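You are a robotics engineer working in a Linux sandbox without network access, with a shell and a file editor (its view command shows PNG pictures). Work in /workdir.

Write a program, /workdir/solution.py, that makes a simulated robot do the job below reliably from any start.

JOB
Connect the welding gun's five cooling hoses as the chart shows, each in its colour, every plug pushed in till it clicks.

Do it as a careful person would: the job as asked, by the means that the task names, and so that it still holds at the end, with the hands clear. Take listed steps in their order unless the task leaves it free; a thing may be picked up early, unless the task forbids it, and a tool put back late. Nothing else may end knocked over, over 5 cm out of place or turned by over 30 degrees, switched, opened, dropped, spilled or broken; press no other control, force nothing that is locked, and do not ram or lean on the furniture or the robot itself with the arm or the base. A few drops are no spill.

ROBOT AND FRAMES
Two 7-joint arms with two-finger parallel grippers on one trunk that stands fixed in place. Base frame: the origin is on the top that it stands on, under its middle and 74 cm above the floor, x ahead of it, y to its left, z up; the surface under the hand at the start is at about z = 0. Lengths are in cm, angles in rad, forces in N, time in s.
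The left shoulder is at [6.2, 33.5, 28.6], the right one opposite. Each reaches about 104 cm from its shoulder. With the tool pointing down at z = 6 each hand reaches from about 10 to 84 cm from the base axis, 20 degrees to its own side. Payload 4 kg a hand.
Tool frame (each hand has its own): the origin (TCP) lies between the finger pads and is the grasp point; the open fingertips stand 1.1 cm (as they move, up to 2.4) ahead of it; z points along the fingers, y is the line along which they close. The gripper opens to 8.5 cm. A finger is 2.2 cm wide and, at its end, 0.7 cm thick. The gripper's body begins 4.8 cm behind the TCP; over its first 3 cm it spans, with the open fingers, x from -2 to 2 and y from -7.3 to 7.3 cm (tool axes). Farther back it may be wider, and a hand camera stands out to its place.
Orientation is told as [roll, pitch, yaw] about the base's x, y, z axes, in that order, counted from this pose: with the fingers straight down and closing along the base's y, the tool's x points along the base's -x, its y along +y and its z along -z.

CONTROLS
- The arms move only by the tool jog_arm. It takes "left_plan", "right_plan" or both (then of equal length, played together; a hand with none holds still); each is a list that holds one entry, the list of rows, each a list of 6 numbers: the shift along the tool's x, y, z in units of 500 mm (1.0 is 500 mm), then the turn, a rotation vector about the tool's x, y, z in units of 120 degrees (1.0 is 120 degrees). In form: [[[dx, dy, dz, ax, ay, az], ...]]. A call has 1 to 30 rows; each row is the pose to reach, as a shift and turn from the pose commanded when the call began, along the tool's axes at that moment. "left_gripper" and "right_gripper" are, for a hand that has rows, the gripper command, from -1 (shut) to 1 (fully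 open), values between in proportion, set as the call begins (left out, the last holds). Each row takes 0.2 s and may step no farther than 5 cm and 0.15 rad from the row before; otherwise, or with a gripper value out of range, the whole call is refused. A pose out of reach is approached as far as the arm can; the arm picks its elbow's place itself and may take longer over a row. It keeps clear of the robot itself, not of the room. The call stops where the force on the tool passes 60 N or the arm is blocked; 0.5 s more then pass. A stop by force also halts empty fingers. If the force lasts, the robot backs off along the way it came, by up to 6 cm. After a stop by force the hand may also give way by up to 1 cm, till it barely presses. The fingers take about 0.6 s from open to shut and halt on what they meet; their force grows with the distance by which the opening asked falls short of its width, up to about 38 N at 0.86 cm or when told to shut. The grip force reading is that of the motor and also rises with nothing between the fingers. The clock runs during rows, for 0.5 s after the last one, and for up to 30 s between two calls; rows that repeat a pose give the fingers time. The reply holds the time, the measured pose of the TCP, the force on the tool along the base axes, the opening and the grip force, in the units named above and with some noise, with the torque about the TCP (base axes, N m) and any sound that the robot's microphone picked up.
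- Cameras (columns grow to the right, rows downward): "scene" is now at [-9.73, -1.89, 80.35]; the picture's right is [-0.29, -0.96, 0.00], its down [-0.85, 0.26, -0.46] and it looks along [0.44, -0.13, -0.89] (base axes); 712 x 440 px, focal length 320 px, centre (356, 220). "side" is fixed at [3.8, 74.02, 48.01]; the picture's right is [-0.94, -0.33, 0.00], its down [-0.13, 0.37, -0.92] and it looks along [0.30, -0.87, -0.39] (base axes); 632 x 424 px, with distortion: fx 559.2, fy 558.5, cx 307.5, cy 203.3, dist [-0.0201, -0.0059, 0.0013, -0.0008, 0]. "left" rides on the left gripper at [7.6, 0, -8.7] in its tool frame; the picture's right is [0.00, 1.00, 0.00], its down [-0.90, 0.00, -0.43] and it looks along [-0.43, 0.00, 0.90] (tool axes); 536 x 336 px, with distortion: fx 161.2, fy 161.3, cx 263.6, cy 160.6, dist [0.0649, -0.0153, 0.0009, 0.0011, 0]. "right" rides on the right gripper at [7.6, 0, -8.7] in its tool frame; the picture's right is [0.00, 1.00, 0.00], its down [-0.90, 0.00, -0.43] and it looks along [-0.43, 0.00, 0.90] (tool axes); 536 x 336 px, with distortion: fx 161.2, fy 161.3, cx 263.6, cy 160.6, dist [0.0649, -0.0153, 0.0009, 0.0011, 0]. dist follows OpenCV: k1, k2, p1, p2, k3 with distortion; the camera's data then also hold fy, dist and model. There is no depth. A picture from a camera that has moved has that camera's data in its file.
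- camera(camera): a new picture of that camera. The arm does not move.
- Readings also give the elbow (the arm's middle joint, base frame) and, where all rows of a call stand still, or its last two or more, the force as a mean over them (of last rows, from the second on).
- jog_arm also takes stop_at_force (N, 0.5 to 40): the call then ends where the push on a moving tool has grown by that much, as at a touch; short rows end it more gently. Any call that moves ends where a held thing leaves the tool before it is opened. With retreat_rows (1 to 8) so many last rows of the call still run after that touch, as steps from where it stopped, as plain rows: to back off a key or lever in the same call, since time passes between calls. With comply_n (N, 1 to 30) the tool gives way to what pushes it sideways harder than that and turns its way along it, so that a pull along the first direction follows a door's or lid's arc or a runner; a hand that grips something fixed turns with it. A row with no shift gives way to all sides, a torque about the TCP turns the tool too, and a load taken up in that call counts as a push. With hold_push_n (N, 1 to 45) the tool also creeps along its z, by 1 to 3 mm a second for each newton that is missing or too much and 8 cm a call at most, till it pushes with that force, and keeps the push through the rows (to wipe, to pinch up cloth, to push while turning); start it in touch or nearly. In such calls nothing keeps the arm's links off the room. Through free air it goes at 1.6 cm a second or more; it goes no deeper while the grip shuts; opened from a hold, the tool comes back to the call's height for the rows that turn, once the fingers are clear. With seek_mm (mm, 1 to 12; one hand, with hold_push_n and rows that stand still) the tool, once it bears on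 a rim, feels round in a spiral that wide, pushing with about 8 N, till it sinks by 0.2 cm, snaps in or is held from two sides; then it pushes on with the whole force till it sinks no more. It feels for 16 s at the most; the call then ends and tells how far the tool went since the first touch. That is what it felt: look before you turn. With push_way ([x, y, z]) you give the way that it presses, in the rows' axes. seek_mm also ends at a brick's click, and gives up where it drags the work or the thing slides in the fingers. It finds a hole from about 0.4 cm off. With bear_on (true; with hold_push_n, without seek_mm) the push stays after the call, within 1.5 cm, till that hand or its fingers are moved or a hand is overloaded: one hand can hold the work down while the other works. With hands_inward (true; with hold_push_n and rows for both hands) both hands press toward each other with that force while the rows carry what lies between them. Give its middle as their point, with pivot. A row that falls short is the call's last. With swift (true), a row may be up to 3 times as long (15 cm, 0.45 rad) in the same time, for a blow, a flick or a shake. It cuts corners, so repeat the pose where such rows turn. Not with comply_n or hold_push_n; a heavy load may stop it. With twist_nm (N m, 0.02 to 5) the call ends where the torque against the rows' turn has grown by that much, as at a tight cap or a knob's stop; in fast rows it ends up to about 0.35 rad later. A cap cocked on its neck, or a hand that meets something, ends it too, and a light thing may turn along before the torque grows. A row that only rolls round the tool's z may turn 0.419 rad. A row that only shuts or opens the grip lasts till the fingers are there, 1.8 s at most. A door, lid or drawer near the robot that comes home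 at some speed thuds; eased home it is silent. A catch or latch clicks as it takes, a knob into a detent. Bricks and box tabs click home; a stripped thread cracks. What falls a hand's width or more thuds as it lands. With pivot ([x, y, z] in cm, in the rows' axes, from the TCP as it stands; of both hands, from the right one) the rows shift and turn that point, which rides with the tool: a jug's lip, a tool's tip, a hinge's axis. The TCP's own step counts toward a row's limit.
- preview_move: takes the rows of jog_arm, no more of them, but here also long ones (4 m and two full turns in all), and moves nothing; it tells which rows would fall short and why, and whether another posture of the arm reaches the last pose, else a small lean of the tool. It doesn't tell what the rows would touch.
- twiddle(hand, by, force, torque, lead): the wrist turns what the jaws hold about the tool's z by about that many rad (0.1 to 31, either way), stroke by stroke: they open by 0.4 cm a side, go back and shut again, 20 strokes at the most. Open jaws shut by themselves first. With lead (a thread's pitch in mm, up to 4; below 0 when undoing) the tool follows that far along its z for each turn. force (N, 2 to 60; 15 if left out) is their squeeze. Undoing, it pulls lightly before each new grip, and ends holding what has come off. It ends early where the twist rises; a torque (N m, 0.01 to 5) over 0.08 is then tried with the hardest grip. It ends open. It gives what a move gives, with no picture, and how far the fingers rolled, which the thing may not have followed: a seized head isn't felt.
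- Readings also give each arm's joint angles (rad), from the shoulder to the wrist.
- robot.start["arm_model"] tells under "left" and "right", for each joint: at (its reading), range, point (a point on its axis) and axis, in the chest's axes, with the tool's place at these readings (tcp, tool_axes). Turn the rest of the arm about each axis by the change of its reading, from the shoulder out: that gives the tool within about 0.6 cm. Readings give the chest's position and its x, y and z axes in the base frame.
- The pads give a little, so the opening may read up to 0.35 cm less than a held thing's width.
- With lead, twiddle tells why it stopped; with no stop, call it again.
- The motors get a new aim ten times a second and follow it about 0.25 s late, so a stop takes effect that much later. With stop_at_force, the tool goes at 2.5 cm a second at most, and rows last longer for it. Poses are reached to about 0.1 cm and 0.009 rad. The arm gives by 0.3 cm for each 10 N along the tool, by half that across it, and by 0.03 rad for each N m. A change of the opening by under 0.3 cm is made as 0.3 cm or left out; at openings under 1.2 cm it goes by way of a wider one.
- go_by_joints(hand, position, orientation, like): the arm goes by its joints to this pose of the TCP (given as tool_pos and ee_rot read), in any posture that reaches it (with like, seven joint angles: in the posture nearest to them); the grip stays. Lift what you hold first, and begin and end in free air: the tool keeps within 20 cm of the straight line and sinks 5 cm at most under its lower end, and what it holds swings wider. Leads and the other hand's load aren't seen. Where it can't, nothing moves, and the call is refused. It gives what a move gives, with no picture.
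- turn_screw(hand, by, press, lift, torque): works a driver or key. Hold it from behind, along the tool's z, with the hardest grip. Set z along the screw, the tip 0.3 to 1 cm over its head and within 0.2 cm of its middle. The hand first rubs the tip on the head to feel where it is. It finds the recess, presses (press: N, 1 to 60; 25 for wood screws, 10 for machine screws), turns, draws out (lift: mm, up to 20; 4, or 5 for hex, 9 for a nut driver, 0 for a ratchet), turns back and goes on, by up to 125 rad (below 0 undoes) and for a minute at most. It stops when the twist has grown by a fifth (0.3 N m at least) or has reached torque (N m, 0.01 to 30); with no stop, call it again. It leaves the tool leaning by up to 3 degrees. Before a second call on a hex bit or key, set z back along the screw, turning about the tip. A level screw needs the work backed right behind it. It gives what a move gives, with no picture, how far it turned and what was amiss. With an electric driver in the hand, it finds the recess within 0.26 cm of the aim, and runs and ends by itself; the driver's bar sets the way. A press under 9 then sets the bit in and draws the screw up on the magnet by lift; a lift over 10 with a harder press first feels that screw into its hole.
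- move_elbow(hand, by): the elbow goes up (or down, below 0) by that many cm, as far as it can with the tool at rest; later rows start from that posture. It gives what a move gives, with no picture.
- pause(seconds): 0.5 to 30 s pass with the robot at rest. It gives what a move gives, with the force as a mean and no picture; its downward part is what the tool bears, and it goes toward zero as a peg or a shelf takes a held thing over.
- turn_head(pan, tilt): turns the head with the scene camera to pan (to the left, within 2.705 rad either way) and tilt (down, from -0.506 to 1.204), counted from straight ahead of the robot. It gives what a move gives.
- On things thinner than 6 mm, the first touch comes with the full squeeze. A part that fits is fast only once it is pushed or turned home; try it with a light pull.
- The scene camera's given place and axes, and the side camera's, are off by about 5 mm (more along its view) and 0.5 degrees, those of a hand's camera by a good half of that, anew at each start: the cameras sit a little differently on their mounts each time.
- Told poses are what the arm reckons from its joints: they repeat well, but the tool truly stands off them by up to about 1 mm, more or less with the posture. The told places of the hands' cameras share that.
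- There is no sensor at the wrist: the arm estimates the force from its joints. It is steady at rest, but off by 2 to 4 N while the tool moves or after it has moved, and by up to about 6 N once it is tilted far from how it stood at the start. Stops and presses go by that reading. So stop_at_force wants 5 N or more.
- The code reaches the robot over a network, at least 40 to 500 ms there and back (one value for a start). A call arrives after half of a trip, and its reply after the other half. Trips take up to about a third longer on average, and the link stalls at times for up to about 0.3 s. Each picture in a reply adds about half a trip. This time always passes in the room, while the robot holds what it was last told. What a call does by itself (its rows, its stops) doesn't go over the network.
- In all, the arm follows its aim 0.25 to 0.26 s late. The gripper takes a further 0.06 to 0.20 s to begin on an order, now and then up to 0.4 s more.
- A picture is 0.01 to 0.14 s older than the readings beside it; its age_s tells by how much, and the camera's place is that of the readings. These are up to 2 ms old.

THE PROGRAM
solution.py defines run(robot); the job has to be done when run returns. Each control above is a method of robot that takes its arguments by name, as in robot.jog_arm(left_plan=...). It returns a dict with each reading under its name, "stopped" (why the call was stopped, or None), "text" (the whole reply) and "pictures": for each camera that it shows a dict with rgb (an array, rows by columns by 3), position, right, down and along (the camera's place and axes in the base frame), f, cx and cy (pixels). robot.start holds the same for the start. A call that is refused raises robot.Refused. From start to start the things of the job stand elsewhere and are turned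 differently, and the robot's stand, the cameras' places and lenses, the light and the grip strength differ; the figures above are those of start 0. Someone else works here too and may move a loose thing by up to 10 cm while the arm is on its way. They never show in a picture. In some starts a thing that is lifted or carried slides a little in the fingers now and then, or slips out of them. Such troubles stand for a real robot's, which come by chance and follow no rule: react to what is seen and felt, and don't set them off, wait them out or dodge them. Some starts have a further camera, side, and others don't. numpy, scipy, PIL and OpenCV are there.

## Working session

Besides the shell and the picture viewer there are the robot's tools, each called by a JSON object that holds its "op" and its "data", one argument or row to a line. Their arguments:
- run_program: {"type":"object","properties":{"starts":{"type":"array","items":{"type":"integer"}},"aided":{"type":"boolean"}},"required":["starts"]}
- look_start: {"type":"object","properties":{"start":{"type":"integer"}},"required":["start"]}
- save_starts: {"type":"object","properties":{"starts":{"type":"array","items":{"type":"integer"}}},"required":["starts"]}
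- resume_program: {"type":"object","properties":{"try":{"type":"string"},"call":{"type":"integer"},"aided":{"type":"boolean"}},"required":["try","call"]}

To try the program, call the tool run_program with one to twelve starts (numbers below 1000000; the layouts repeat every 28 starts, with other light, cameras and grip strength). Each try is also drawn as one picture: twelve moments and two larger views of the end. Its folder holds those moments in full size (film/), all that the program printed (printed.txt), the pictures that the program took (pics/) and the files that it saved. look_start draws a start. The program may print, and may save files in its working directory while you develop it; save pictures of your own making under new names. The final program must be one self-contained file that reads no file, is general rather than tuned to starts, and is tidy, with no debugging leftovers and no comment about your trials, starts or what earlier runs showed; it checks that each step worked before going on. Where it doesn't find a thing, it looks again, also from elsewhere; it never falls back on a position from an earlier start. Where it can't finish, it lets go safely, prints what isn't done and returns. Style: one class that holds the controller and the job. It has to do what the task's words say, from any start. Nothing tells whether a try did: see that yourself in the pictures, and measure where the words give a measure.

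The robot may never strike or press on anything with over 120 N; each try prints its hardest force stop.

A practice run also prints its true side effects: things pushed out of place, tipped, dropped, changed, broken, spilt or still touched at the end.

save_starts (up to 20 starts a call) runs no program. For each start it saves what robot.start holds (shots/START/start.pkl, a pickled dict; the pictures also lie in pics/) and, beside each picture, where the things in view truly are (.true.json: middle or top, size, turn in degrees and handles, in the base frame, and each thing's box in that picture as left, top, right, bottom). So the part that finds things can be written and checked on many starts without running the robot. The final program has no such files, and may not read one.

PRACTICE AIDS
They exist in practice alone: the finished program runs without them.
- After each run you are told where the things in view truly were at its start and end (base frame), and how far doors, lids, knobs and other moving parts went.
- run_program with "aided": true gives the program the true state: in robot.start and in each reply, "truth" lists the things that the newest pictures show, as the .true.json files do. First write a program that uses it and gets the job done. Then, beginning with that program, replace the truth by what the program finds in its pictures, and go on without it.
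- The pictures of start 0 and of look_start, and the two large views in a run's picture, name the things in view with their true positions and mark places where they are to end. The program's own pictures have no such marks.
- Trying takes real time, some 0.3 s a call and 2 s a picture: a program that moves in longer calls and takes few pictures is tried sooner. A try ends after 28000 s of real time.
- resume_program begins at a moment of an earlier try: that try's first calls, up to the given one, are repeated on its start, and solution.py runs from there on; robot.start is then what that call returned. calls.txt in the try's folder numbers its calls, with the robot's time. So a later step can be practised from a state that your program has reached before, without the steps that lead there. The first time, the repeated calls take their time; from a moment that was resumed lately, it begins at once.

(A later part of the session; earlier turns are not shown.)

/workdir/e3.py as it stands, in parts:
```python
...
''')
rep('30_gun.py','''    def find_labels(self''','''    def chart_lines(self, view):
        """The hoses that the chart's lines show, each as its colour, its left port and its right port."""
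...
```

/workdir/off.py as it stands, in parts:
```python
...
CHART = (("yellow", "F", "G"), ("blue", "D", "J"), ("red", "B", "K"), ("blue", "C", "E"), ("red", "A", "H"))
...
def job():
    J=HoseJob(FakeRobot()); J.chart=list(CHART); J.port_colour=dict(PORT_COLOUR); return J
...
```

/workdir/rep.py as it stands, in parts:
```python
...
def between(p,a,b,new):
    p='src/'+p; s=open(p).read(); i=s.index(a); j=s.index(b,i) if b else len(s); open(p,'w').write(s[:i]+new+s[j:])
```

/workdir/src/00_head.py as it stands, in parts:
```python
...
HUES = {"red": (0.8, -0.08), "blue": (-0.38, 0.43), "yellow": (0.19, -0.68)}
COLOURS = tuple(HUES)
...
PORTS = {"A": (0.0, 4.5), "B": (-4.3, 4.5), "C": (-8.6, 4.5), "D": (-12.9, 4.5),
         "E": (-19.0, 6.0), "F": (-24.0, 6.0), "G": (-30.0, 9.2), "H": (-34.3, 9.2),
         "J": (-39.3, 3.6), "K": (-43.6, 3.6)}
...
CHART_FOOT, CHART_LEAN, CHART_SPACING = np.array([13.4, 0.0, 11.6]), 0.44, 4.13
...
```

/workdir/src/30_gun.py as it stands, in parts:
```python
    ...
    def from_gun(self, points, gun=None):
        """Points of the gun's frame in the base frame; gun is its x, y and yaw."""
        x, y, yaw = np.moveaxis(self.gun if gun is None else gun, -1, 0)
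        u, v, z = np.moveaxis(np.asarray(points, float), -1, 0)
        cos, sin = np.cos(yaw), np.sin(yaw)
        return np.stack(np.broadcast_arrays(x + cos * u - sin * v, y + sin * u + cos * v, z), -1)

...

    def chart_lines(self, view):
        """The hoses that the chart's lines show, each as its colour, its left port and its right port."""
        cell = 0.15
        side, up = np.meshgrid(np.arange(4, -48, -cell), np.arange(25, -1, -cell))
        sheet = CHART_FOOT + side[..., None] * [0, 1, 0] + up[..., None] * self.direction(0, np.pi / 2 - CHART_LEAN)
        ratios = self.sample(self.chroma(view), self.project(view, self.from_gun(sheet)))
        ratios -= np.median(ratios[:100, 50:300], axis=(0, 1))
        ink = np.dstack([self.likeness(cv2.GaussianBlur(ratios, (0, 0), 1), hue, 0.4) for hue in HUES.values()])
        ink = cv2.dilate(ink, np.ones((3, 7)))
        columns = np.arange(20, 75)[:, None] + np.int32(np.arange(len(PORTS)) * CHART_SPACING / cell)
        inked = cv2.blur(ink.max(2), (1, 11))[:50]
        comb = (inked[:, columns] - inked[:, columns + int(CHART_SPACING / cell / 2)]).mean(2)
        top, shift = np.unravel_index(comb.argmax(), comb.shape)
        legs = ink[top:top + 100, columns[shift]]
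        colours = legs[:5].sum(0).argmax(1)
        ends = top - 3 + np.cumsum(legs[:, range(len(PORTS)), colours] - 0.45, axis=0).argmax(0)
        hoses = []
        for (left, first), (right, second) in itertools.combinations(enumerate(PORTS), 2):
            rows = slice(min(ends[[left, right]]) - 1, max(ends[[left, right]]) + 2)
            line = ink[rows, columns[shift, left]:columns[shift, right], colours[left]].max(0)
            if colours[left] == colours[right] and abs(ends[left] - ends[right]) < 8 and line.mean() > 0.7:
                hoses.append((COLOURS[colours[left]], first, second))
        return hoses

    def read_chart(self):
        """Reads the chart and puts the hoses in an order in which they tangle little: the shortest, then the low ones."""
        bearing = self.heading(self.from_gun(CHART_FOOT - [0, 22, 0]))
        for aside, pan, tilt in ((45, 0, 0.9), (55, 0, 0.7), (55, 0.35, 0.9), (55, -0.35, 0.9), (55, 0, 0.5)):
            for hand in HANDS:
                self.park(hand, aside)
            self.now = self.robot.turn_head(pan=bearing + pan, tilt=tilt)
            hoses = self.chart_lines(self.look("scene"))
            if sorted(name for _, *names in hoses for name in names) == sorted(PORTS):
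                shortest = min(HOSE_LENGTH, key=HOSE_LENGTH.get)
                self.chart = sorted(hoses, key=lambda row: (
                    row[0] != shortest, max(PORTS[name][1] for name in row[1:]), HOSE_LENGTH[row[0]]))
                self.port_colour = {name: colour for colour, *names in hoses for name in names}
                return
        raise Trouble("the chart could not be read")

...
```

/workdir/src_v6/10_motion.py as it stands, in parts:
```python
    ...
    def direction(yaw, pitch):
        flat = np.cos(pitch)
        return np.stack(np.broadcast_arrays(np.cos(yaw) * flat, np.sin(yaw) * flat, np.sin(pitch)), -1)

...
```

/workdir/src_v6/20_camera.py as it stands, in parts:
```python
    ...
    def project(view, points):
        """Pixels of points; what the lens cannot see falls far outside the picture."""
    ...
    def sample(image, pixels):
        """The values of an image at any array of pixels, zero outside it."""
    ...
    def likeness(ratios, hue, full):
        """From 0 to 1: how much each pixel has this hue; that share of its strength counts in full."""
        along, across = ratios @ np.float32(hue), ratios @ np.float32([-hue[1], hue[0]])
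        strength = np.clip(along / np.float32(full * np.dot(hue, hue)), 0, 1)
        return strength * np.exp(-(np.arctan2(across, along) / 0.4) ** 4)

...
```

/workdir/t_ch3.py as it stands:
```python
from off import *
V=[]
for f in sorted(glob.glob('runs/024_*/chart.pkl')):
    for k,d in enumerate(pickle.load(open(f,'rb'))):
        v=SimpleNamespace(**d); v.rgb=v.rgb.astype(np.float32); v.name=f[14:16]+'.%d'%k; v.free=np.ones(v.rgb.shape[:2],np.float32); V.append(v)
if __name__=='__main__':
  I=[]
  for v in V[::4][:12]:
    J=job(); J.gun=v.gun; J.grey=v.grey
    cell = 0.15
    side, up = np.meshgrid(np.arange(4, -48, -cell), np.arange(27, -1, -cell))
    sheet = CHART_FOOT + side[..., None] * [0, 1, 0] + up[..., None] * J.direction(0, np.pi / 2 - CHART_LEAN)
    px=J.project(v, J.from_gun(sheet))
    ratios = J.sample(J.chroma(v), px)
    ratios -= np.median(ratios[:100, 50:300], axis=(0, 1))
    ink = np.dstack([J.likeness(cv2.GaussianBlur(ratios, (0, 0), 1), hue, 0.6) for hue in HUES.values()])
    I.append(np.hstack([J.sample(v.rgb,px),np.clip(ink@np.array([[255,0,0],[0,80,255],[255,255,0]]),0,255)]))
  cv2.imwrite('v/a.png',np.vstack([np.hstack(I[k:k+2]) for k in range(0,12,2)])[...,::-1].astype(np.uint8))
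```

View /workdir/v/a.png

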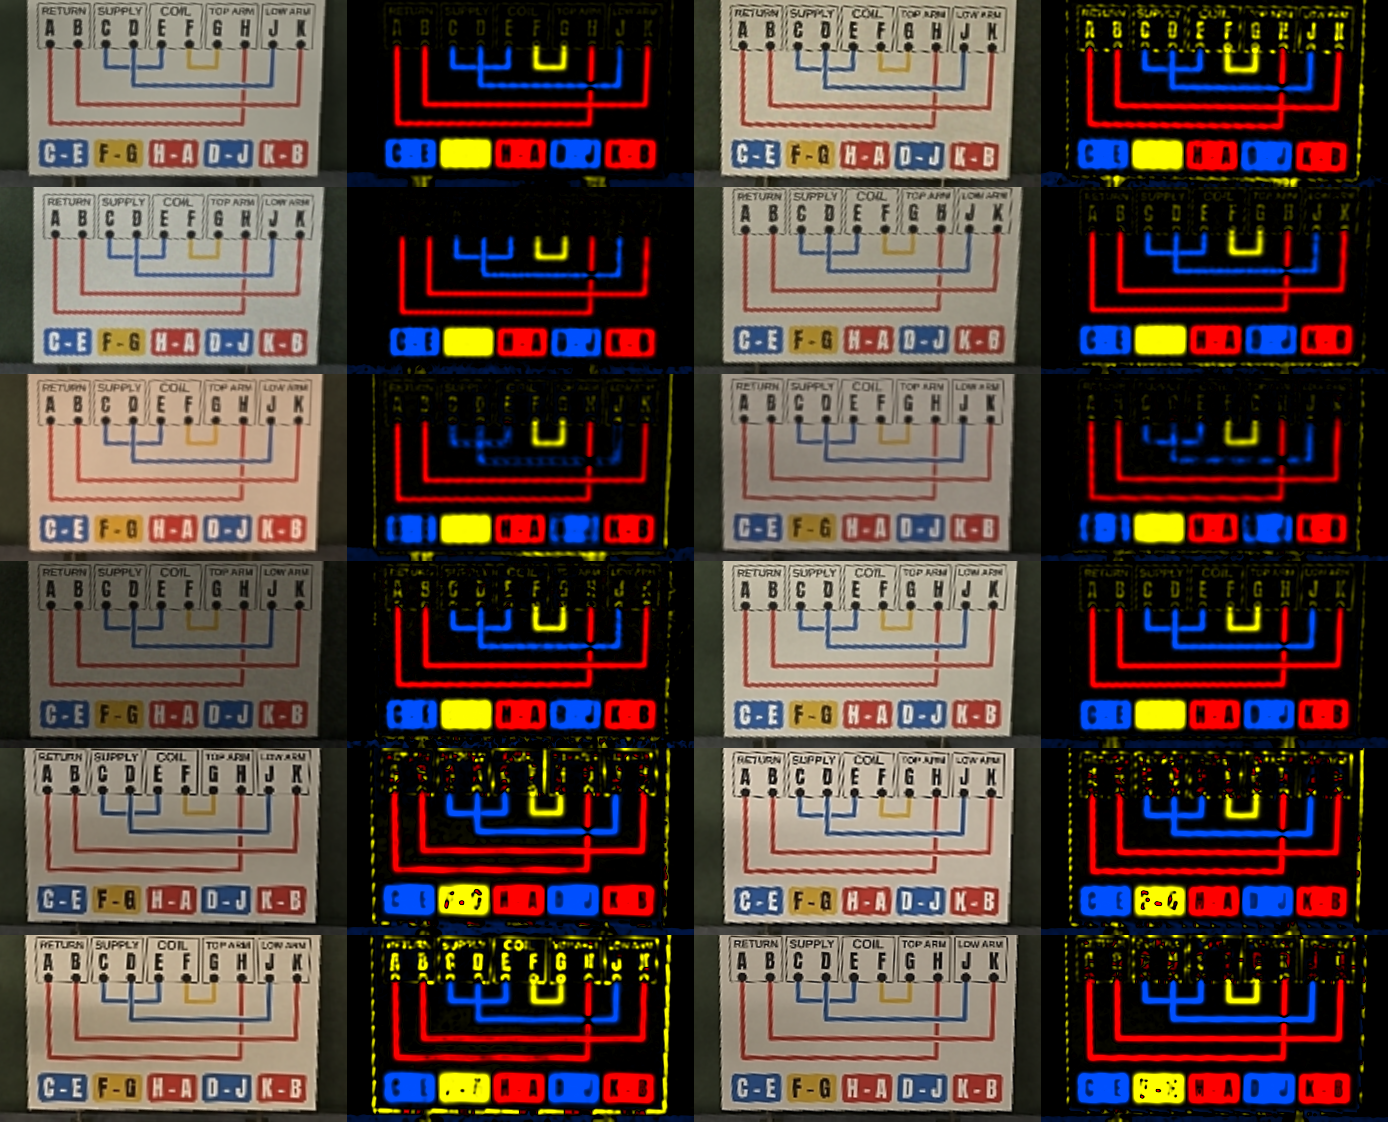

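```bash
cd /workdir && cat > e4.py <<'E'
from rep import *
between('30_gun.py','    def chart_lines(self','    def read_chart','''    def chart_lines(self, view):
        """The hoses that the chart shows, as colour, left port and right port: each line has a corner under both."""
        cell = 0.15
        side, up = np.meshgrid(np.arange(4, -48, -cell), np.arange(22, 3, -cell))
        sheet = CHART_FOOT + side[..., None] * [0, 1, 0] + up[..., None] * self.direction(0, np.pi / 2 - CHART_LEAN)
        rgb = cv2.GaussianBlur(self.sample(view.rgb, self.project(view, self.from_gun(sheet))), (0, 0), 1.5)
        tint = rgb / (1 + cv2.medianBlur(np.uint8(rgb), 41).astype(np.float32))
        ink = np.dstack([self.likeness(tint[..., [0, 2]] - tint[..., [1]], hue, 0.45) for hue in HUES.values()])
        above, below = np.roll(ink, 9, 0), np.roll(ink, -9, 0)
        corners = np.stack([np.minimum(above, np.roll(ink, -way, 1)) - below - np.roll(ink, way, 1)
                            for way in (11, -11)], -1)
        columns = np.arange(20, 80)[:, None] + np.int32(np.arange(len(PORTS)) * CHART_SPACING / cell)
        corners = np.max([corners[15:-18, columns + slack] for slack in range(-3, 4)], axis=0)
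        corners = corners[:, corners.max((0, 3, 4)).sum(1).argmax()].swapaxes(0, 1)
        ends = [(name, *np.unravel_index(column.argmax(), column.shape))
                for name, column in zip(PORTS, corners) if column.max() > 0.2]
        self.dbg = corners.max((1, 2, 3))
        hoses = []
        for number, (left, depth, colour, closes) in enumerate(ends):
            rights = [name for name, row, *kind in ends[number:] if abs(row - depth) < 9 and kind == [colour, 1]]
            if rights and not closes:
                hoses.append((COLOURS[colour], left, rights[0]))
        return hoses

''')
E
python e4.py; cat > t_ch4.py <<'E'
from t_ch3 import *
bad=0
for v in V:
    J=job(); J.gun=v.gun; h=J.chart_lines(v); ok=set(h)==set(CHART); bad+=not ok
    if not ok or v.name.endswith('0'): print(v.name,ok,*[c[0]+a+b for c,a,b in h],J.dbg)
print('bad',bad)
# perturbed poses and pictures
r=np.random.default_rng(0); n=w=inv=0
for v in V:
    rgb=v.rgb
    for k in range(6):
        J=job(); J.gun=v.gun+r.normal(size=3)*[0.8,0.8,0.012]
        v.rgb=np.clip(cv2.GaussianBlur(rgb,(0,0),r.uniform(0.1,0.8))*r.uniform(0.6,1.3)*r.uniform(0.9,1.1,3)+r.normal(size=rgb.shape)*r.uniform(0,4),0,255).astype(np.float32)
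        h=J.chart_lines(v); valid=sorted(x for _,*ns in h for x in ns)==sorted(PORTS); n+=1; inv+=not valid; w+=valid and set(h)!=set(CHART)
        if not valid: print(v.name,J.gun-v.gun,*[c[0]+a+b for c,a,b in h],J.dbg)
print(n,'invalid',inv,'wrong',w)
E
python t_ch4.py
```

```text
38.0 True rAH rBK bCE bDJ yFG [0.8  0.81 0.6  0.61 0.63 0.78 0.83 0.68 0.55 0.74]
61.0 True rAH rBK bCE bDJ yFG [0.72 0.78 0.58 0.62 0.44 0.75 0.79 0.65 0.51 0.77]
63.0 True rAH rBK bCE bDJ yFG [0.69 0.74 0.53 0.58 0.56 0.74 0.74 0.62 0.43 0.64]
64.0 True rAH rBK bCE bDJ yFG [0.74 0.76 0.5  0.56 0.48 0.77 0.77 0.66 0.46 0.7 ]
66.0 False rAH rBK bDJ yFG [0.65 0.72 0.16 0.35 0.23 0.69 0.67 0.53 0.34 0.62]
66.1 False rAH rBK bDJ yFG [0.63 0.66 0.22 0.34 0.15 0.61 0.66 0.52 0.35 0.62]
66.2 False rAH rBK bDJ yFG [0.62 0.75 0.22 0.42 0.08 0.65 0.69 0.6  0.31 0.72]
66.3 False rAH rBK bDJ yFG [0.71 0.74 0.35 0.39 0.18 0.73 0.74 0.51 0.3  0.71]
84.0 True rAH rBK bCE bDJ yFG [0.66 0.62 0.41 0.32 0.47 0.62 0.63 0.55 0.5  0.63]
85.0 True rAH rBK bCE bDJ yFG [0.87 0.89 0.68 0.69 0.61 0.87 0.9  0.8  0.47 0.7 ]
86.0 True rAH rBK bCE bDJ yFG [0.79 0.84 0.65 0.6  0.62 0.82 0.79 0.71 0.47 0.74]
87.0 True rAH rBK bCE bDJ yFG [0.67 0.8  0.68 0.71 0.6  0.82 0.92 0.63 0.6  0.86]
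88.0 True rAH rBK bCE bDJ yFG [0.88 0.85 0.76 0.73 0.63 0.89 0.87 0.85 0.68 0.85]
90.0 True rAH rBK bCE bDJ yFG [0.93 0.85 0.63 0.55 0.5  0.88 0.88 0.79 0.56 0.88]
97.0 True rAH rBK bCE bDJ yFG [1.   0.98 0.9  0.83 0.76 1.   1.   0.95 0.87 1.  ]
bad 4
38.0 [-1.54  0.79  0.  ] rAH bCE bDJ yFG [0.76 0.89 0.62 0.62 0.56 0.76 0.83 0.67 0.54 0.71]
38.3 [-0.92  0.04 -0.02] bCE bDJ yFG [0.72 0.77 0.67 0.67 0.55 0.8  0.77 0.9  0.67 0.73]
64.1 [-1.16 -0.85 -0.02] bCE yFG rJK [0.63 0.69 0.37 0.48 0.39 0.68 0.64 0.73 0.58 0.69]
64.1 [-0.72  0.71 -0.01] rAH rBK bCE yFG [0.59 0.61 0.42 0.45 0.42 0.64 0.66 0.47 0.49 0.59]
64.2 [-0.48  0.75 -0.02] rAH bCE yFG rJK [0.63 0.66 0.5  0.45 0.37 0.73 0.74 0.56 0.63 0.81]
64.2 [ 0.33  0.22 -0.01] rAH rBK bCE yFG [0.64 0.68 0.4  0.48 0.34 0.76 0.75 0.54 0.54 0.72]
64.2 [-0.51 -1.1  -0.02] rAH bCE yFG rJK [0.72 0.77 0.4  0.53 0.33 0.8  0.8  0.68 0.72 0.78]
64.3 [-1.19 -0.93 -0.01] rAH rBK bCE yFG [0.8  0.83 0.65 0.66 0.59 0.86 0.86 0.71 0.6  0.72]
66.0 [-0.08 -0.34 -0.03] rAH rBK yFG [0.56 0.66 0.2  0.43 0.32 0.66 0.66 0.43 0.4  0.57]
66.0 [-1.11 -0.11 -0.01] rAH rBK yFG [0.65 0.71 0.17 0.48 0.28 0.68 0.66 0.55 0.32 0.61]
66.0 [-0.73 -0.43 -0.01] rAH rBK bCE yFG [0.63 0.71 0.3  0.37 0.21 0.68 0.65 0.55 0.45 0.6 ]
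66.0 [-1.14 -0.45 -0.01] rAH rBK yFG [0.62 0.71 0.2  0.44 0.22 0.68 0.66 0.51 0.38 0.61]
66.1 [1.15 0.41 0.  ] rAH rBK bDJ yFG [0.63 0.66 0.24 0.32 0.15 0.62 0.66 0.56 0.41 0.62]
66.1 [-0.4  -0.4  -0.01] rAH rBK yFG [0.64 0.71 0.16 0.37 0.11 0.63 0.7  0.45 0.39 0.6 ]
66.1 [ 0.74 -0.25 -0.  ] rAH rBK bCD yFG [0.49 0.54 0.26 0.3  0.21 0.54 0.58 0.41 0.51 0.53]
66.1 [-0.76  0.57 -0.01] rAH rBK yFG [0.62 0.66 0.23 0.36 0.16 0.6  0.66 0.48 0.42 0.61]
66.2 [-0.66  0.39  0.  ] rAH rBK bDJ yFG [0.63 0.74 0.24 0.46 0.18 0.57 0.71 0.56 0.42 0.67]
66.2 [0.72 1.18 0.02] rAH rBK bDJ yFG [0.62 0.75 0.16 0.42 0.14 0.62 0.69 0.61 0.33 0.72]
66.2 [ 1.07 -1.09 -0.02] rAH rBK bDJ yFG [0.52 0.66 0.2  0.37 0.12 0.59 0.6  0.48 0.29 0.66]
66.2 [-0.4  1.2  0. ] rAH rBK yFG [0.76 0.92 0.12 0.4  0.13 0.54 0.61 0.63 0.09 0.8 ]
66.2 [ 0.99  0.37 -0.02] rAH rBK bDJ yFG [0.64 0.81 0.16 0.35 0.18 0.66 0.68 0.58 0.37 0.69]
66.2 [-0.5  -0.24 -0.01] rAH rBK bDJ yFG [0.6  0.69 0.27 0.5  0.15 0.61 0.63 0.57 0.47 0.67]
66.3 [ 0.23  0.64 -0.02] rAH rBK bCE yFG [0.6  0.65 0.28 0.38 0.3  0.68 0.65 0.39 0.35 0.6 ]
84.0 [-0.64  0.52 -0.02] rAH rBK bCE yFG [0.56 0.51 0.34 0.34 0.43 0.57 0.59 0.43 0.48 0.55]
84.0 [-0.3   0.15 -0.02] rAH rBK bCE yFG [0.57 0.55 0.39 0.35 0.41 0.57 0.6  0.42 0.48 0.57]
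84.1 [ 0.3  -2.2   0.01] rAH rBK bDJ yFG [0.58 0.51 0.3  0.28 0.2  0.52 0.5  0.4  0.3  0.57]
84.1 [-0.64 -1.03 -0.01] rAH rBK bDJ yFG [0.55 0.49 0.29 0.28 0.2  0.48 0.51 0.39 0.41 0.54]
84.1 [-1.08 -0.57  0.  ] rAH rBK bEJ yFG [0.54 0.48 0.29 0.33 0.21 0.49 0.49 0.33 0.28 0.53]
84.1 [ 1.02 -1.2   0.  ] rAH rBK bDJ yFG [0.64 0.58 0.3  0.28 0.17 0.56 0.56 0.52 0.31 0.62]
84.1 [ 0.51 -0.76 -0.01] rAH rBK bDJ bEJ yFG [0.55 0.52 0.23 0.27 0.23 0.53 0.5  0.39 0.23 0.57]
84.1 [ 0.32 -0.31 -0.01] rAH rBK bDJ yFG [0.63 0.57 0.27 0.29 0.17 0.57 0.58 0.51 0.3  0.62]
84.3 [0.85 1.28 0.01] rAH rBK bDJ yFG [0.62 0.67 0.36 0.37 0.18 0.7  0.69 0.57 0.51 0.59]
85.0 [-1.12 -0.24 -0.02] rEK yFG rJK [0.9  0.88 0.6  0.58 0.42 0.79 0.81 0.83 0.89 0.99]
85.1 [-0.74  0.09  0.02] rAJ bBD bCH yEF [0.78 0.61 0.59 0.45 0.78 0.77 0.53 0.71 0.74 0.7 ]
85.1 [-0.22 -0.67 -0.01] rAH rBK bCE yFG [0.8  0.82 0.62 0.5  0.53 0.79 0.85 0.7  0.73 0.73]
85.3 [-1.72 -0.38 -0.02] rEK yFG rJK [0.9  0.94 0.66 0.59 0.73 0.91 0.91 1.   0.9  0.99]
86.0 [-1.31 -0.45 -0.02] bCE yFG rJK [0.67 0.77 0.58 0.6  0.53 0.77 0.74 0.72 0.64 0.8 ]
86.0 [-1.2  -0.64 -0.01] bCE yFG rJK [0.72 0.8  0.55 0.61 0.56 0.79 0.79 0.81 0.78 0.98]
86.3 [-1.44  0.37 -0.01] bCE bDJ yFG [0.77 0.77 0.63 0.63 0.57 0.87 0.83 0.84 0.69 0.8 ]
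87.0 [-0.87 -0.53 -0.02] bCE bDJ yFG [0.5  0.62 0.64 0.59 0.51 0.7  0.77 0.87 0.66 0.96]
87.1 [-0.63  0.    0.01] rAH rBK bEJ yFG [0.8  0.53 0.6  0.55 0.39 0.76 0.6  0.6  0.57 0.73]
87.1 [-1.82  0.58  0.  ] rEK yFG rJK [0.77 0.61 0.62 0.49 0.49 0.66 0.6  0.93 0.72 0.85]
87.1 [-0.96 -0.55 -0.  ] rAH bCE bDJ yFG [0.82 0.77 0.63 0.54 0.4  0.7  0.63 0.69 0.58 0.78]
87.1 [-1.55  0.46 -0.01] rEF rJK [0.91 0.74 0.64 0.59 0.77 0.92 0.71 1.   0.92 1.  ]
87.2 [-1.01  0.07  0.  ] rBK bCE yFG [0.7  0.7  0.48 0.5  0.6  0.78 0.78 0.57 0.6  0.82]
87.2 [ 0.36  0.64 -0.01] rAH rBK bCE yFG [0.67 0.73 0.65 0.54 0.49 0.79 0.72 0.64 0.72 0.79]
87.3 [-1.24 -0.42 -0.01] rAH rBK bCE yFG [0.81 0.82 0.69 0.72 0.51 0.88 0.86 0.73 0.73 0.76]
88.1 [-1.04  0.29 -0.01] rAH rBK bCE yFG [0.71 0.8  0.54 0.56 0.48 0.79 0.7  0.7  0.61 0.71]
88.3 [-1.43  0.3  -0.  ] rBK bCE bDJ yFG [0.88 0.9  0.77 0.76 0.69 0.87 0.9  0.73 0.65 0.83]
90.1 [-1.72 -0.43 -0.01] rAH rBK yFG [0.87 0.79 0.49 0.59 0.7  0.76 0.71 0.69 0.92 0.82]
288 invalid 50 wrong 1
```

```bash
cd /workdir && wc -l src/*.py src_v6/*.py && cat src/00_head.py src/30_gun.py
```

```text
   118 src/00_head.py
   191 src/10_motion.py
   107 src/20_camera.py
   200 src/30_gun.py
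   295 src/40_hoses.py
   321 src/50_plan.py
   286 src/60_act.py
   114 src_v6/00_head.py
   191 src_v6/10_motion.py
   107 src_v6/20_camera.py
   160 src_v6/30_gun.py
   295 src_v6/40_hoses.py
   321 src_v6/50_plan.py
   285 src_v6/60_act.py
  2991 total
"""Connects the five cooling hoses of the welding gun as its chart shows.

Each round looks the bench over with both hand cameras and then does one thing:
it plugs in one end of a hose, or lays an awkward end where it can be taken well.

Lengths are in cm, angles in rad and forces in N.  A "stance" of a hand is
[x, y, z, yaw, lean, roll]: the place of the fingertips, the heading of what
they hold, how far they point forward along it and how far they roll round it.
"""
import itertools
from types import SimpleNamespace

import cv2
import numpy as np
from scipy.optimize import least_squares
from scipy.spatial.distance import cdist
from scipy.spatial.transform import Rotation
from scipy.special import expit

HOSE_LENGTH = {"yellow": 30.0, "blue": 43.0, "red": 54.0}
HOSE_RADIUS = 0.38
BEND_COST = 5.0
CREDIBLE = 0.8

# Hues as log ratios of red and of blue to green.  The brass nipples look yellow.
HUES = {"red": (0.8, -0.08), "blue": (-0.38, 0.43), "yellow": (0.19, -0.68)}
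COLOURS = tuple(HUES)

# The gun in its own frame: x into it, y to the left, from the table under the mouth of port A.
PORTS = {"A": (0.0, 4.5), "B": (-4.3, 4.5), "C": (-8.6, 4.5), "D": (-12.9, 4.5),
         "E": (-19.0, 6.0), "F": (-24.0, 6.0), "G": (-30.0, 9.2), "H": (-34.3, 9.2),
         "J": (-39.3, 3.6), "K": (-43.6, 3.6)}
LABELS = np.array([(0.55, side, height + 2.18) for side, height in PORTS.values()])
BRASS, GREEN, COPPER = (0.22, -0.65), (-0.07, -0.22), (0.5, -0.5)
GUN_BLOCKS = (((0.6, -15.3, 1.0), (5.0, 2.1, 8.2), BRASS),
              ((0.6, -27.0, 1.0), (11.6, -15.9, 11.9), GREEN),
              ((0.6, -36.5, 7.7), (5.3, -27.4, 12.7), COPPER),
              ((0.6, -45.9, 1.0), (5.3, -27.4, 7.1), COPPER))
GUN_FITTINGS = (((0.2, -50.5, 0.0), (13.0, 4.0, 1.0)), ((1.8, -52.0, 2.5), (4.2, -36.0, 12.6)),
                ((0.1, -44.2, 3.0), (0.6, 0.6, 6.6)))

# Ports that are hard to get at once their neighbours are in use.
INNER_PORTS = "EH"

# The chart behind the gun: a point of its lower edge, how far it leans back, and the spacing of its dots.
CHART_FOOT, CHART_LEAN, CHART_SPACING = np.array([13.4, 0.0, 11.6]), 0.44, 4.13

# Boxes to keep out of: chart, caddy and wall in the gun's frame; post, arm bases and upper arms in the base frame.
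WALL = -81.0
BENCH = (((12, -44, 0), (30, 0, 45)), ((-50, 16.5, 0), (15, 70, 6.5)), ((-60, -99, 0), (30, WALL, 99)))
STAND = (((-8, -5.5, 0), (9, 5.5, 14)), ((-8, -4, 0), (5, 4, 80)),
         ((0, 27.5, 0), (12, 39.5, 25)), ((0, -39.5, 0), (12, -27.5, 25)),
         ((0, 25, 25), (15, 42, 70)), ((0, -42, 25), (15, -25, 70)))
WRIST_LINE = 18.0

# A plug's parts along its axis, from the middle of its sleeve: from, to, radius.
SLEEVE_RADIUS, SLEEVE_HALF, NIPPLE_TIP, FERRULE_END = 0.8, 1.4, 3.0, -2.2
PLUG_PARTS = {"nipple": (SLEEVE_HALF, NIPPLE_TIP, 0.39), "sleeve": (-SLEEVE_HALF, SLEEVE_HALF, SLEEVE_RADIUS),
              "ferrule": (FERRULE_END, -SLEEVE_HALF, 0.48), "hose": (-9.0, FERRULE_END, 0.35)}

# Corrections to try when a plug will not enter: sideways, up, lean.
PROBES = ((0, 0, 0), (0, 0.17, 0), (0, -0.17, 0), (-0.17, 0, 0), (0.17, 0, 0), (0, 0, 0.06), (0, 0, -0.06),
          (0.14, 0.2, 0), (-0.14, -0.2, 0), (-0.14, 0.2, 0), (0.14, -0.2, 0), (0, 0, 0.12), (0, 0, -0.12),
          (0, 0.36, 0), (0, -0.36, 0))
# Strokes that push a plug in: their length, and how far short of its seat it must be after them to count as stuck.
ENTERING, SEATING = ((1.5, 1.45), (1.0, 1.05)), ((0.4, 1.0),) * 6

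HANDS = ("left", "right")
OTHER = {"left": "right", "right": "left"}
SIDE = {"left": 1, "right": -1}
UPPER_ARM, FOREARM, WRIST, FINGERTIP = 42.0, 31.4, 31.0, 2.4
CAMERA = np.array([7.6, 0.0, -8.7])
FINGERS_DOWN = np.diag([-1.0, 1.0, -1.0])
CAMERA_AHEAD = np.diag([1.0, -1.0, -1.0])
READY_GAP = 2.4
USUAL_POSTURE = (0.2, 0.2, 0.0, 1.7, 0.0, 1.3, 0.0)
# Ways to pinch a hose and a sleeve: the opening on the way down, how near the tips go to the table, and a cost.
HOSE_PINCHES = ((READY_GAP, 0.1, 0.0), (1.5, 0.1, 1.5), (READY_GAP, 0.8, 2.5))
SLEEVE_PINCHES = ((READY_GAP, 0.05, 0.0), (2.05, 0.05, 1.0), (2.2, 0.7, 1.0))
LEANS = (0.15, 0.3, 0.45, 0.6)
HOVER, CARRY_HEIGHT, TRAVEL_HEIGHT, SWEEP = 8.0, 12.0, 17.0, 4.7
LABEL_PICTURES, SURVEY_PICTURES = 5, 5
ROUNDS = 60


class Trouble(Exception):
    """A step did not work out."""


class HoseJob:
    """The controller and the job."""

    def __init__(self, robot):
        self.robot = robot
        self.now = dict(robot.start)
        chest = np.array(robot.start["chest position"])
        self.shoulder = {hand: chest + robot.start["arm_model"][hand]["point"][1] for hand in HANDS}
        self.mount = {hand: np.zeros(6) for hand in HANDS}
        self.grey = {}
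        self.chance = np.random.default_rng(1)
        self.gun = None
        self.chart = []
        self.port_colour = {}
        self.outlooks = {}
        self.views = []
        self.plugs = []
        self.pairs = np.zeros((0, 2, 3))
        self.seated = {}
        self.clicked = set()
        self.first_short = {}
        self.presses = []
        self.untraced = np.zeros((0, 4))
        self.bad_spots = np.zeros((0, 2))
        self.used_spots = np.zeros((0, 2))
        self.bad_ports = []
        self.tries = []
        self.held = None

    # --------------------------------------------------------------------- gun

    def from_gun(self, points, gun=None):
        """Points of the gun's frame in the base frame; gun is its x, y and yaw."""
        x, y, yaw = np.moveaxis(self.gun if gun is None else gun, -1, 0)
        u, v, z = np.moveaxis(np.asarray(points, float), -1, 0)
        cos, sin = np.cos(yaw), np.sin(yaw)
        return np.stack(np.broadcast_arrays(x + cos * u - sin * v, y + sin * u + cos * v, z), -1)

    def to_gun(self, points):
        return (points - [*self.gun[:2], 0]) @ Rotation.from_rotvec([0, 0, self.gun[2]]).as_matrix()

    def at_port(self, name, short):
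        """Where the middle of a plug is on the axis of a port, that much short of its seat."""
        return self.from_gun(np.stack(np.broadcast_arrays(-SLEEVE_HALF - short, *PORTS[name]), -1))

    def match_blocks(self, views, near, span):
        """The pose at which the gun's brass, green and copper blocks fit the pictures, and how well."""
        maps = []
        for view in views:
            ratios = cv2.GaussianBlur(self.chroma(view), (0, 0), 0.7)
            for low, high, colour in GUN_BLOCKS:
                like = self.likeness(ratios, colour, 0.6) * view.free
                edges = ((low[0] + 0.3, high[2]), (high[0] - 0.3, high[2]), (low[0], low[2] + 0.4))
                points = [(u, v, z) for v in np.linspace(low[1] + 0.3, high[1] - 0.3, 6) for u, z in edges]
                maps.append((view, like, np.array(points)))
        best = np.array(near, float)
        for reach, step in ((span, (1.5, 1.5, 0.05)), ((2, 2, 0.06), (0.25, 0.25, 0.01))):
            steps = [np.arange(-a, a + b / 2, b) for a, b in zip(reach, step)]
            poses = best + np.stack(np.meshgrid(*steps), -1).reshape(-1, 1, 3)
            score = np.mean([self.sample(like, self.project(view, self.from_gun(points, poses))).mean(1)
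                             for view, like, points in maps], axis=0)
            best = poses[score.argmax(), 0]
        return best, score.max()

    def find_gun(self):
        for head in (None, (-0.25, 0.95), (0.35, 0.95), (-0.8, 0.95)):
            if head:
                for hand in HANDS:
                    self.park(hand, 55)
                self.now = self.robot.turn_head(pan=head[0], tilt=head[1])
            gun, score = self.match_blocks([self.look("scene")], (50, 10, 0), (24, 42, 0.3))
            if score > 0.5:
                self.gun = gun
                return
        raise Trouble("the welding gun was not found")

    def chart_lines(self, view):
        """The hoses that the chart shows, as colour, left port and right port: each line has a corner under both."""
        cell = 0.15
        side, up = np.meshgrid(np.arange(4, -48, -cell), np.arange(22, 3, -cell))
        sheet = CHART_FOOT + side[..., None] * [0, 1, 0] + up[..., None] * self.direction(0, np.pi / 2 - CHART_LEAN)
        rgb = cv2.GaussianBlur(self.sample(view.rgb, self.project(view, self.from_gun(sheet))), (0, 0), 1.5)
        tint = rgb / (1 + cv2.medianBlur(np.uint8(rgb), 41).astype(np.float32))
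        ink = np.dstack([self.likeness(tint[..., [0, 2]] - tint[..., [1]], hue, 0.45) for hue in HUES.values()])
        above, below = np.roll(ink, 9, 0), np.roll(ink, -9, 0)
        corners = np.stack([np.minimum(above, np.roll(ink, -way, 1)) - below - np.roll(ink, way, 1)
                            for way in (11, -11)], -1)
        columns = np.arange(20, 80)[:, None] + np.int32(np.arange(len(PORTS)) * CHART_SPACING / cell)
        corners = np.max([corners[15:-18, columns + slack] for slack in range(-3, 4)], axis=0)
        corners = corners[:, corners.max((0, 3, 4)).sum(1).argmax()].swapaxes(0, 1)
        ends = [(name, *np.unravel_index(column.argmax(), column.shape))
                for name, column in zip(PORTS, corners) if column.max() > 0.2]
        self.dbg = corners.max((1, 2, 3))
        hoses = []
        for number, (left, depth, colour, closes) in enumerate(ends):
            rights = [name for name, row, *kind in ends[number:] if abs(row - depth) < 9 and kind == [colour, 1]]
            if rights and not closes:
                hoses.append((COLOURS[colour], left, rights[0]))
        return hoses

    def read_chart(self):
        """Reads the chart and puts the hoses in an order in which they tangle little: the shortest, then the low ones."""
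        bearing = self.heading(self.from_gun(CHART_FOOT - [0, 22, 0]))
        for aside, pan, tilt in ((45, 0, 0.9), (55, 0, 0.7), (55, 0.35, 0.9), (55, -0.35, 0.9), (55, 0, 0.5)):
            for hand in HANDS:
                self.park(hand, aside)
            self.now = self.robot.turn_head(pan=bearing + pan, tilt=tilt)
            hoses = self.chart_lines(self.look("scene"))
            if sorted(name for _, *names in hoses for name in names) == sorted(PORTS):
                shortest = min(HOSE_LENGTH, key=HOSE_LENGTH.get)
                self.chart = sorted(hoses, key=lambda row: (
                    row[0] != shortest, max(PORTS[name][1] for name in row[1:]), HOSE_LENGTH[row[0]]))
                self.port_colour = {name: colour for colour, *names in hoses for name in names}
                return
        raise Trouble("the chart could not be read")

    def find_labels(self, view, slack):
        """Pixels of the white port labels that lie within slack of where they are expected."""
        cell = 0.07
        v, z = np.meshgrid(np.arange(8, -52, -cell), np.arange(18, -1, -cell))
        pixels = self.project(view, self.from_gun(np.stack([np.full_like(v, LABELS[0, 0]), v, z], -1)))
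        white = self.sample(np.ascontiguousarray(view.rgb[..., 2]), pixels)
        seen = cv2.erode(self.sample(view.free, pixels), np.ones((37, 41))) > 0.99
        across, up = np.abs(np.meshgrid(np.arange(-19, 20) * cell, np.arange(-17, 18) * cell))
        plate = cv2.GaussianBlur(np.float32((across < 1.04) & (up < 0.9)), (0, 0), 2)
        round_letter = np.float32((across > 0.58) | (up > 0.74))
        match = cv2.matchTemplate(white, plate, cv2.TM_CCOEFF_NORMED, mask=round_letter)
        match = np.pad(np.nan_to_num(match, nan=0, posinf=0, neginf=0), ((17, 17), (19, 19))) * seen
        cells = np.int32(([18, 8] - LABELS[:, [2, 1]]) / cell)

        def window(image, middle, half):
            return image[middle[0] - half:middle[0] + half + 1, middle[1] - half:middle[1] + half + 1]

        half = int(slack / cell)
        loose = cv2.GaussianBlur(cv2.dilate(np.clip(match, 0, 1) ** 4, np.ones((7, 7))), (0, 0), 3)
        total = sum(window(loose, middle, half) for middle in cells)
        shift = np.array(np.unravel_index(total.argmax(), total.shape)) - half
        found = {}
        for number, middle in enumerate(cells):
            near = window(match, middle + shift, 8)
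            peak = middle + shift - 8 + np.unravel_index(near.argmax(), near.shape)
            top = window(match, peak, 1)
            if top.min() > 0.7 and top[1, 1] == top.max():
                lines = (top[1], top[:, 1])
                fine = [(a - c) / (2 * (a - 2 * b + c) - 1e-9) for a, b, c in lines]
                found[number] = self.sample(pixels.astype(np.float32), peak[::-1] + np.array(fine))
        return found

    def fit_gun(self, views, guess):
        """Finds the gun's pose and how each camera sits on its hand, from the labels.  Tells whether they fit."""
        start, spread = np.r_[guess, np.zeros(12)], np.r_[5, 5, 0.2, np.tile([0.006] * 3 + [0.35] * 3, 2)]

        def errors(state):
            self.gun, self.mount = state[:3], dict(zip(HANDS, state[3:].reshape(2, 6)))
            pixels = []
            for view in views:
                self.place(view, self.mount[view.camera])
                expected = self.project(view, self.from_gun(LABELS))
                pixels += [expected[number] - pixel for number, pixel in view.labels.items()]
            return np.reshape(pixels, (-1, 2))

        def misfit(state):
            off = errors(state).ravel() / 0.3
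            return np.r_[(state - start) / spread, off / (1 + off ** 2 / 4) ** 0.25]

        state = start
        for slack in (2.5, 1.2, 0.5):
            errors(state)
            for view in views:
                view.labels = self.find_labels(view, slack)
            state = least_squares(misfit, state).x
        close = np.linalg.norm(errors(state), axis=1) < 1.0
        cameras = np.array([view.camera for view in views for _ in view.labels])
        return (all(close[cameras == hand].sum() >= 11 for hand in HANDS) and close.mean() > 0.8
                and np.abs((state - start) / spread).max() < 5)

    def camera_stances(self, hand, low, high, count):
        """Stances by chance in which a hand can take pictures; the limits are those of its camera's place and turns."""
        x, y, z, yaw, lean, roll = self.chance.uniform(low, high, (count, 6)).T
        cameras = np.column_stack([x, self.gun[1] - 24 + SIDE[hand] * y, z])
        stances = self.looking_from(cameras, np.column_stack([SIDE[hand] * yaw, lean, roll]))
        wrists = self.arm_to(hand, stances) + self.shoulder[hand]
        usable = (self.reach_margin(hand, stances) > 3) & (self.wrist_bend(hand, stances) > 0.2)
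        return stances[usable & (wrists[:, 0] > WRIST_LINE) & (self.clearance(stances) > 4)]

    def label_outlooks(self, hand):
        """Stances whose pictures of the labels together tell best how the gun stands and the camera sits."""
        stances = self.camera_stances(hand, (self.gun[0] - 20, -8, 23, -1.8, -0.2, -0.3),
                                      (self.gun[0] - 10, 34, 30, 1.8, 0.5, 0.3), 6000)
        labels = self.from_gun(LABELS)
        rays, seen = self.sight(stances, labels)
        distance = np.linalg.norm(rays, axis=-1)
        seen &= (rays[..., 0] > 0.4 * distance) & (stances[:, 2:3] > 11)
        axes = self.pose_of(stances)[1].transpose(0, 2, 1)[:, None]
        shifts = [np.eye(3)[:2], np.cross([0, 0, 0.05], labels - labels.mean(0))[:, None],
                  0.006 * np.cross(axes, rays[:, :, None]), 0.35 * axes]
        shown = np.concatenate([np.cross(shift, rays[:, :, None]) for shift in shifts], 2)
        gains = np.einsum("sl,slai,slbi->sab", seen / (0.002 * distance ** 2) ** 2, shown, shown)
        known, chosen = np.eye(9), []
        for _ in range(LABEL_PICTURES):
            chosen.append(np.linalg.det(known + gains).argmax())
            known = known + gains[chosen[-1]]
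            gains[chosen[-1]] = 0
        return stances[chosen]

    def measure_gun(self):
        """Shows the labels to both hand cameras from several sides."""
        rough, views = self.gun, []
        for _ in range(3):
            for hand in HANDS:
                views += self.look_from(hand, self.label_outlooks(hand))
            for view in views:
                self.place(view, np.zeros(6))
            nearer = self.match_blocks(views, rough, (4.5, 3, 0.05))[0]
            if any(self.fit_gun(views, guess) for guess in (nearer, nearer * [1, 1, 0], rough)):
                return
            self.gun = (rough + nearer) / 2
        raise Trouble("the gun's ports could not be measured")

    def look_from(self, hand, stances):
        """Pictures by a hand's camera from these stances, taken in the order of the shortest way."""
        self.make_room(hand, stances)
        ways = [np.vstack([self.stance(hand), *order]) for order in itertools.permutations(stances)]
        way = min(ways, key=lambda way: np.abs(np.diff(way, axis=0) * [1, 1, 1, 30, 30, 30]).max(1).sum())
        views = []
        for stance in way[1:]:
            self.reach(hand, stance)
            views.append(self.look(hand))
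        return views
```

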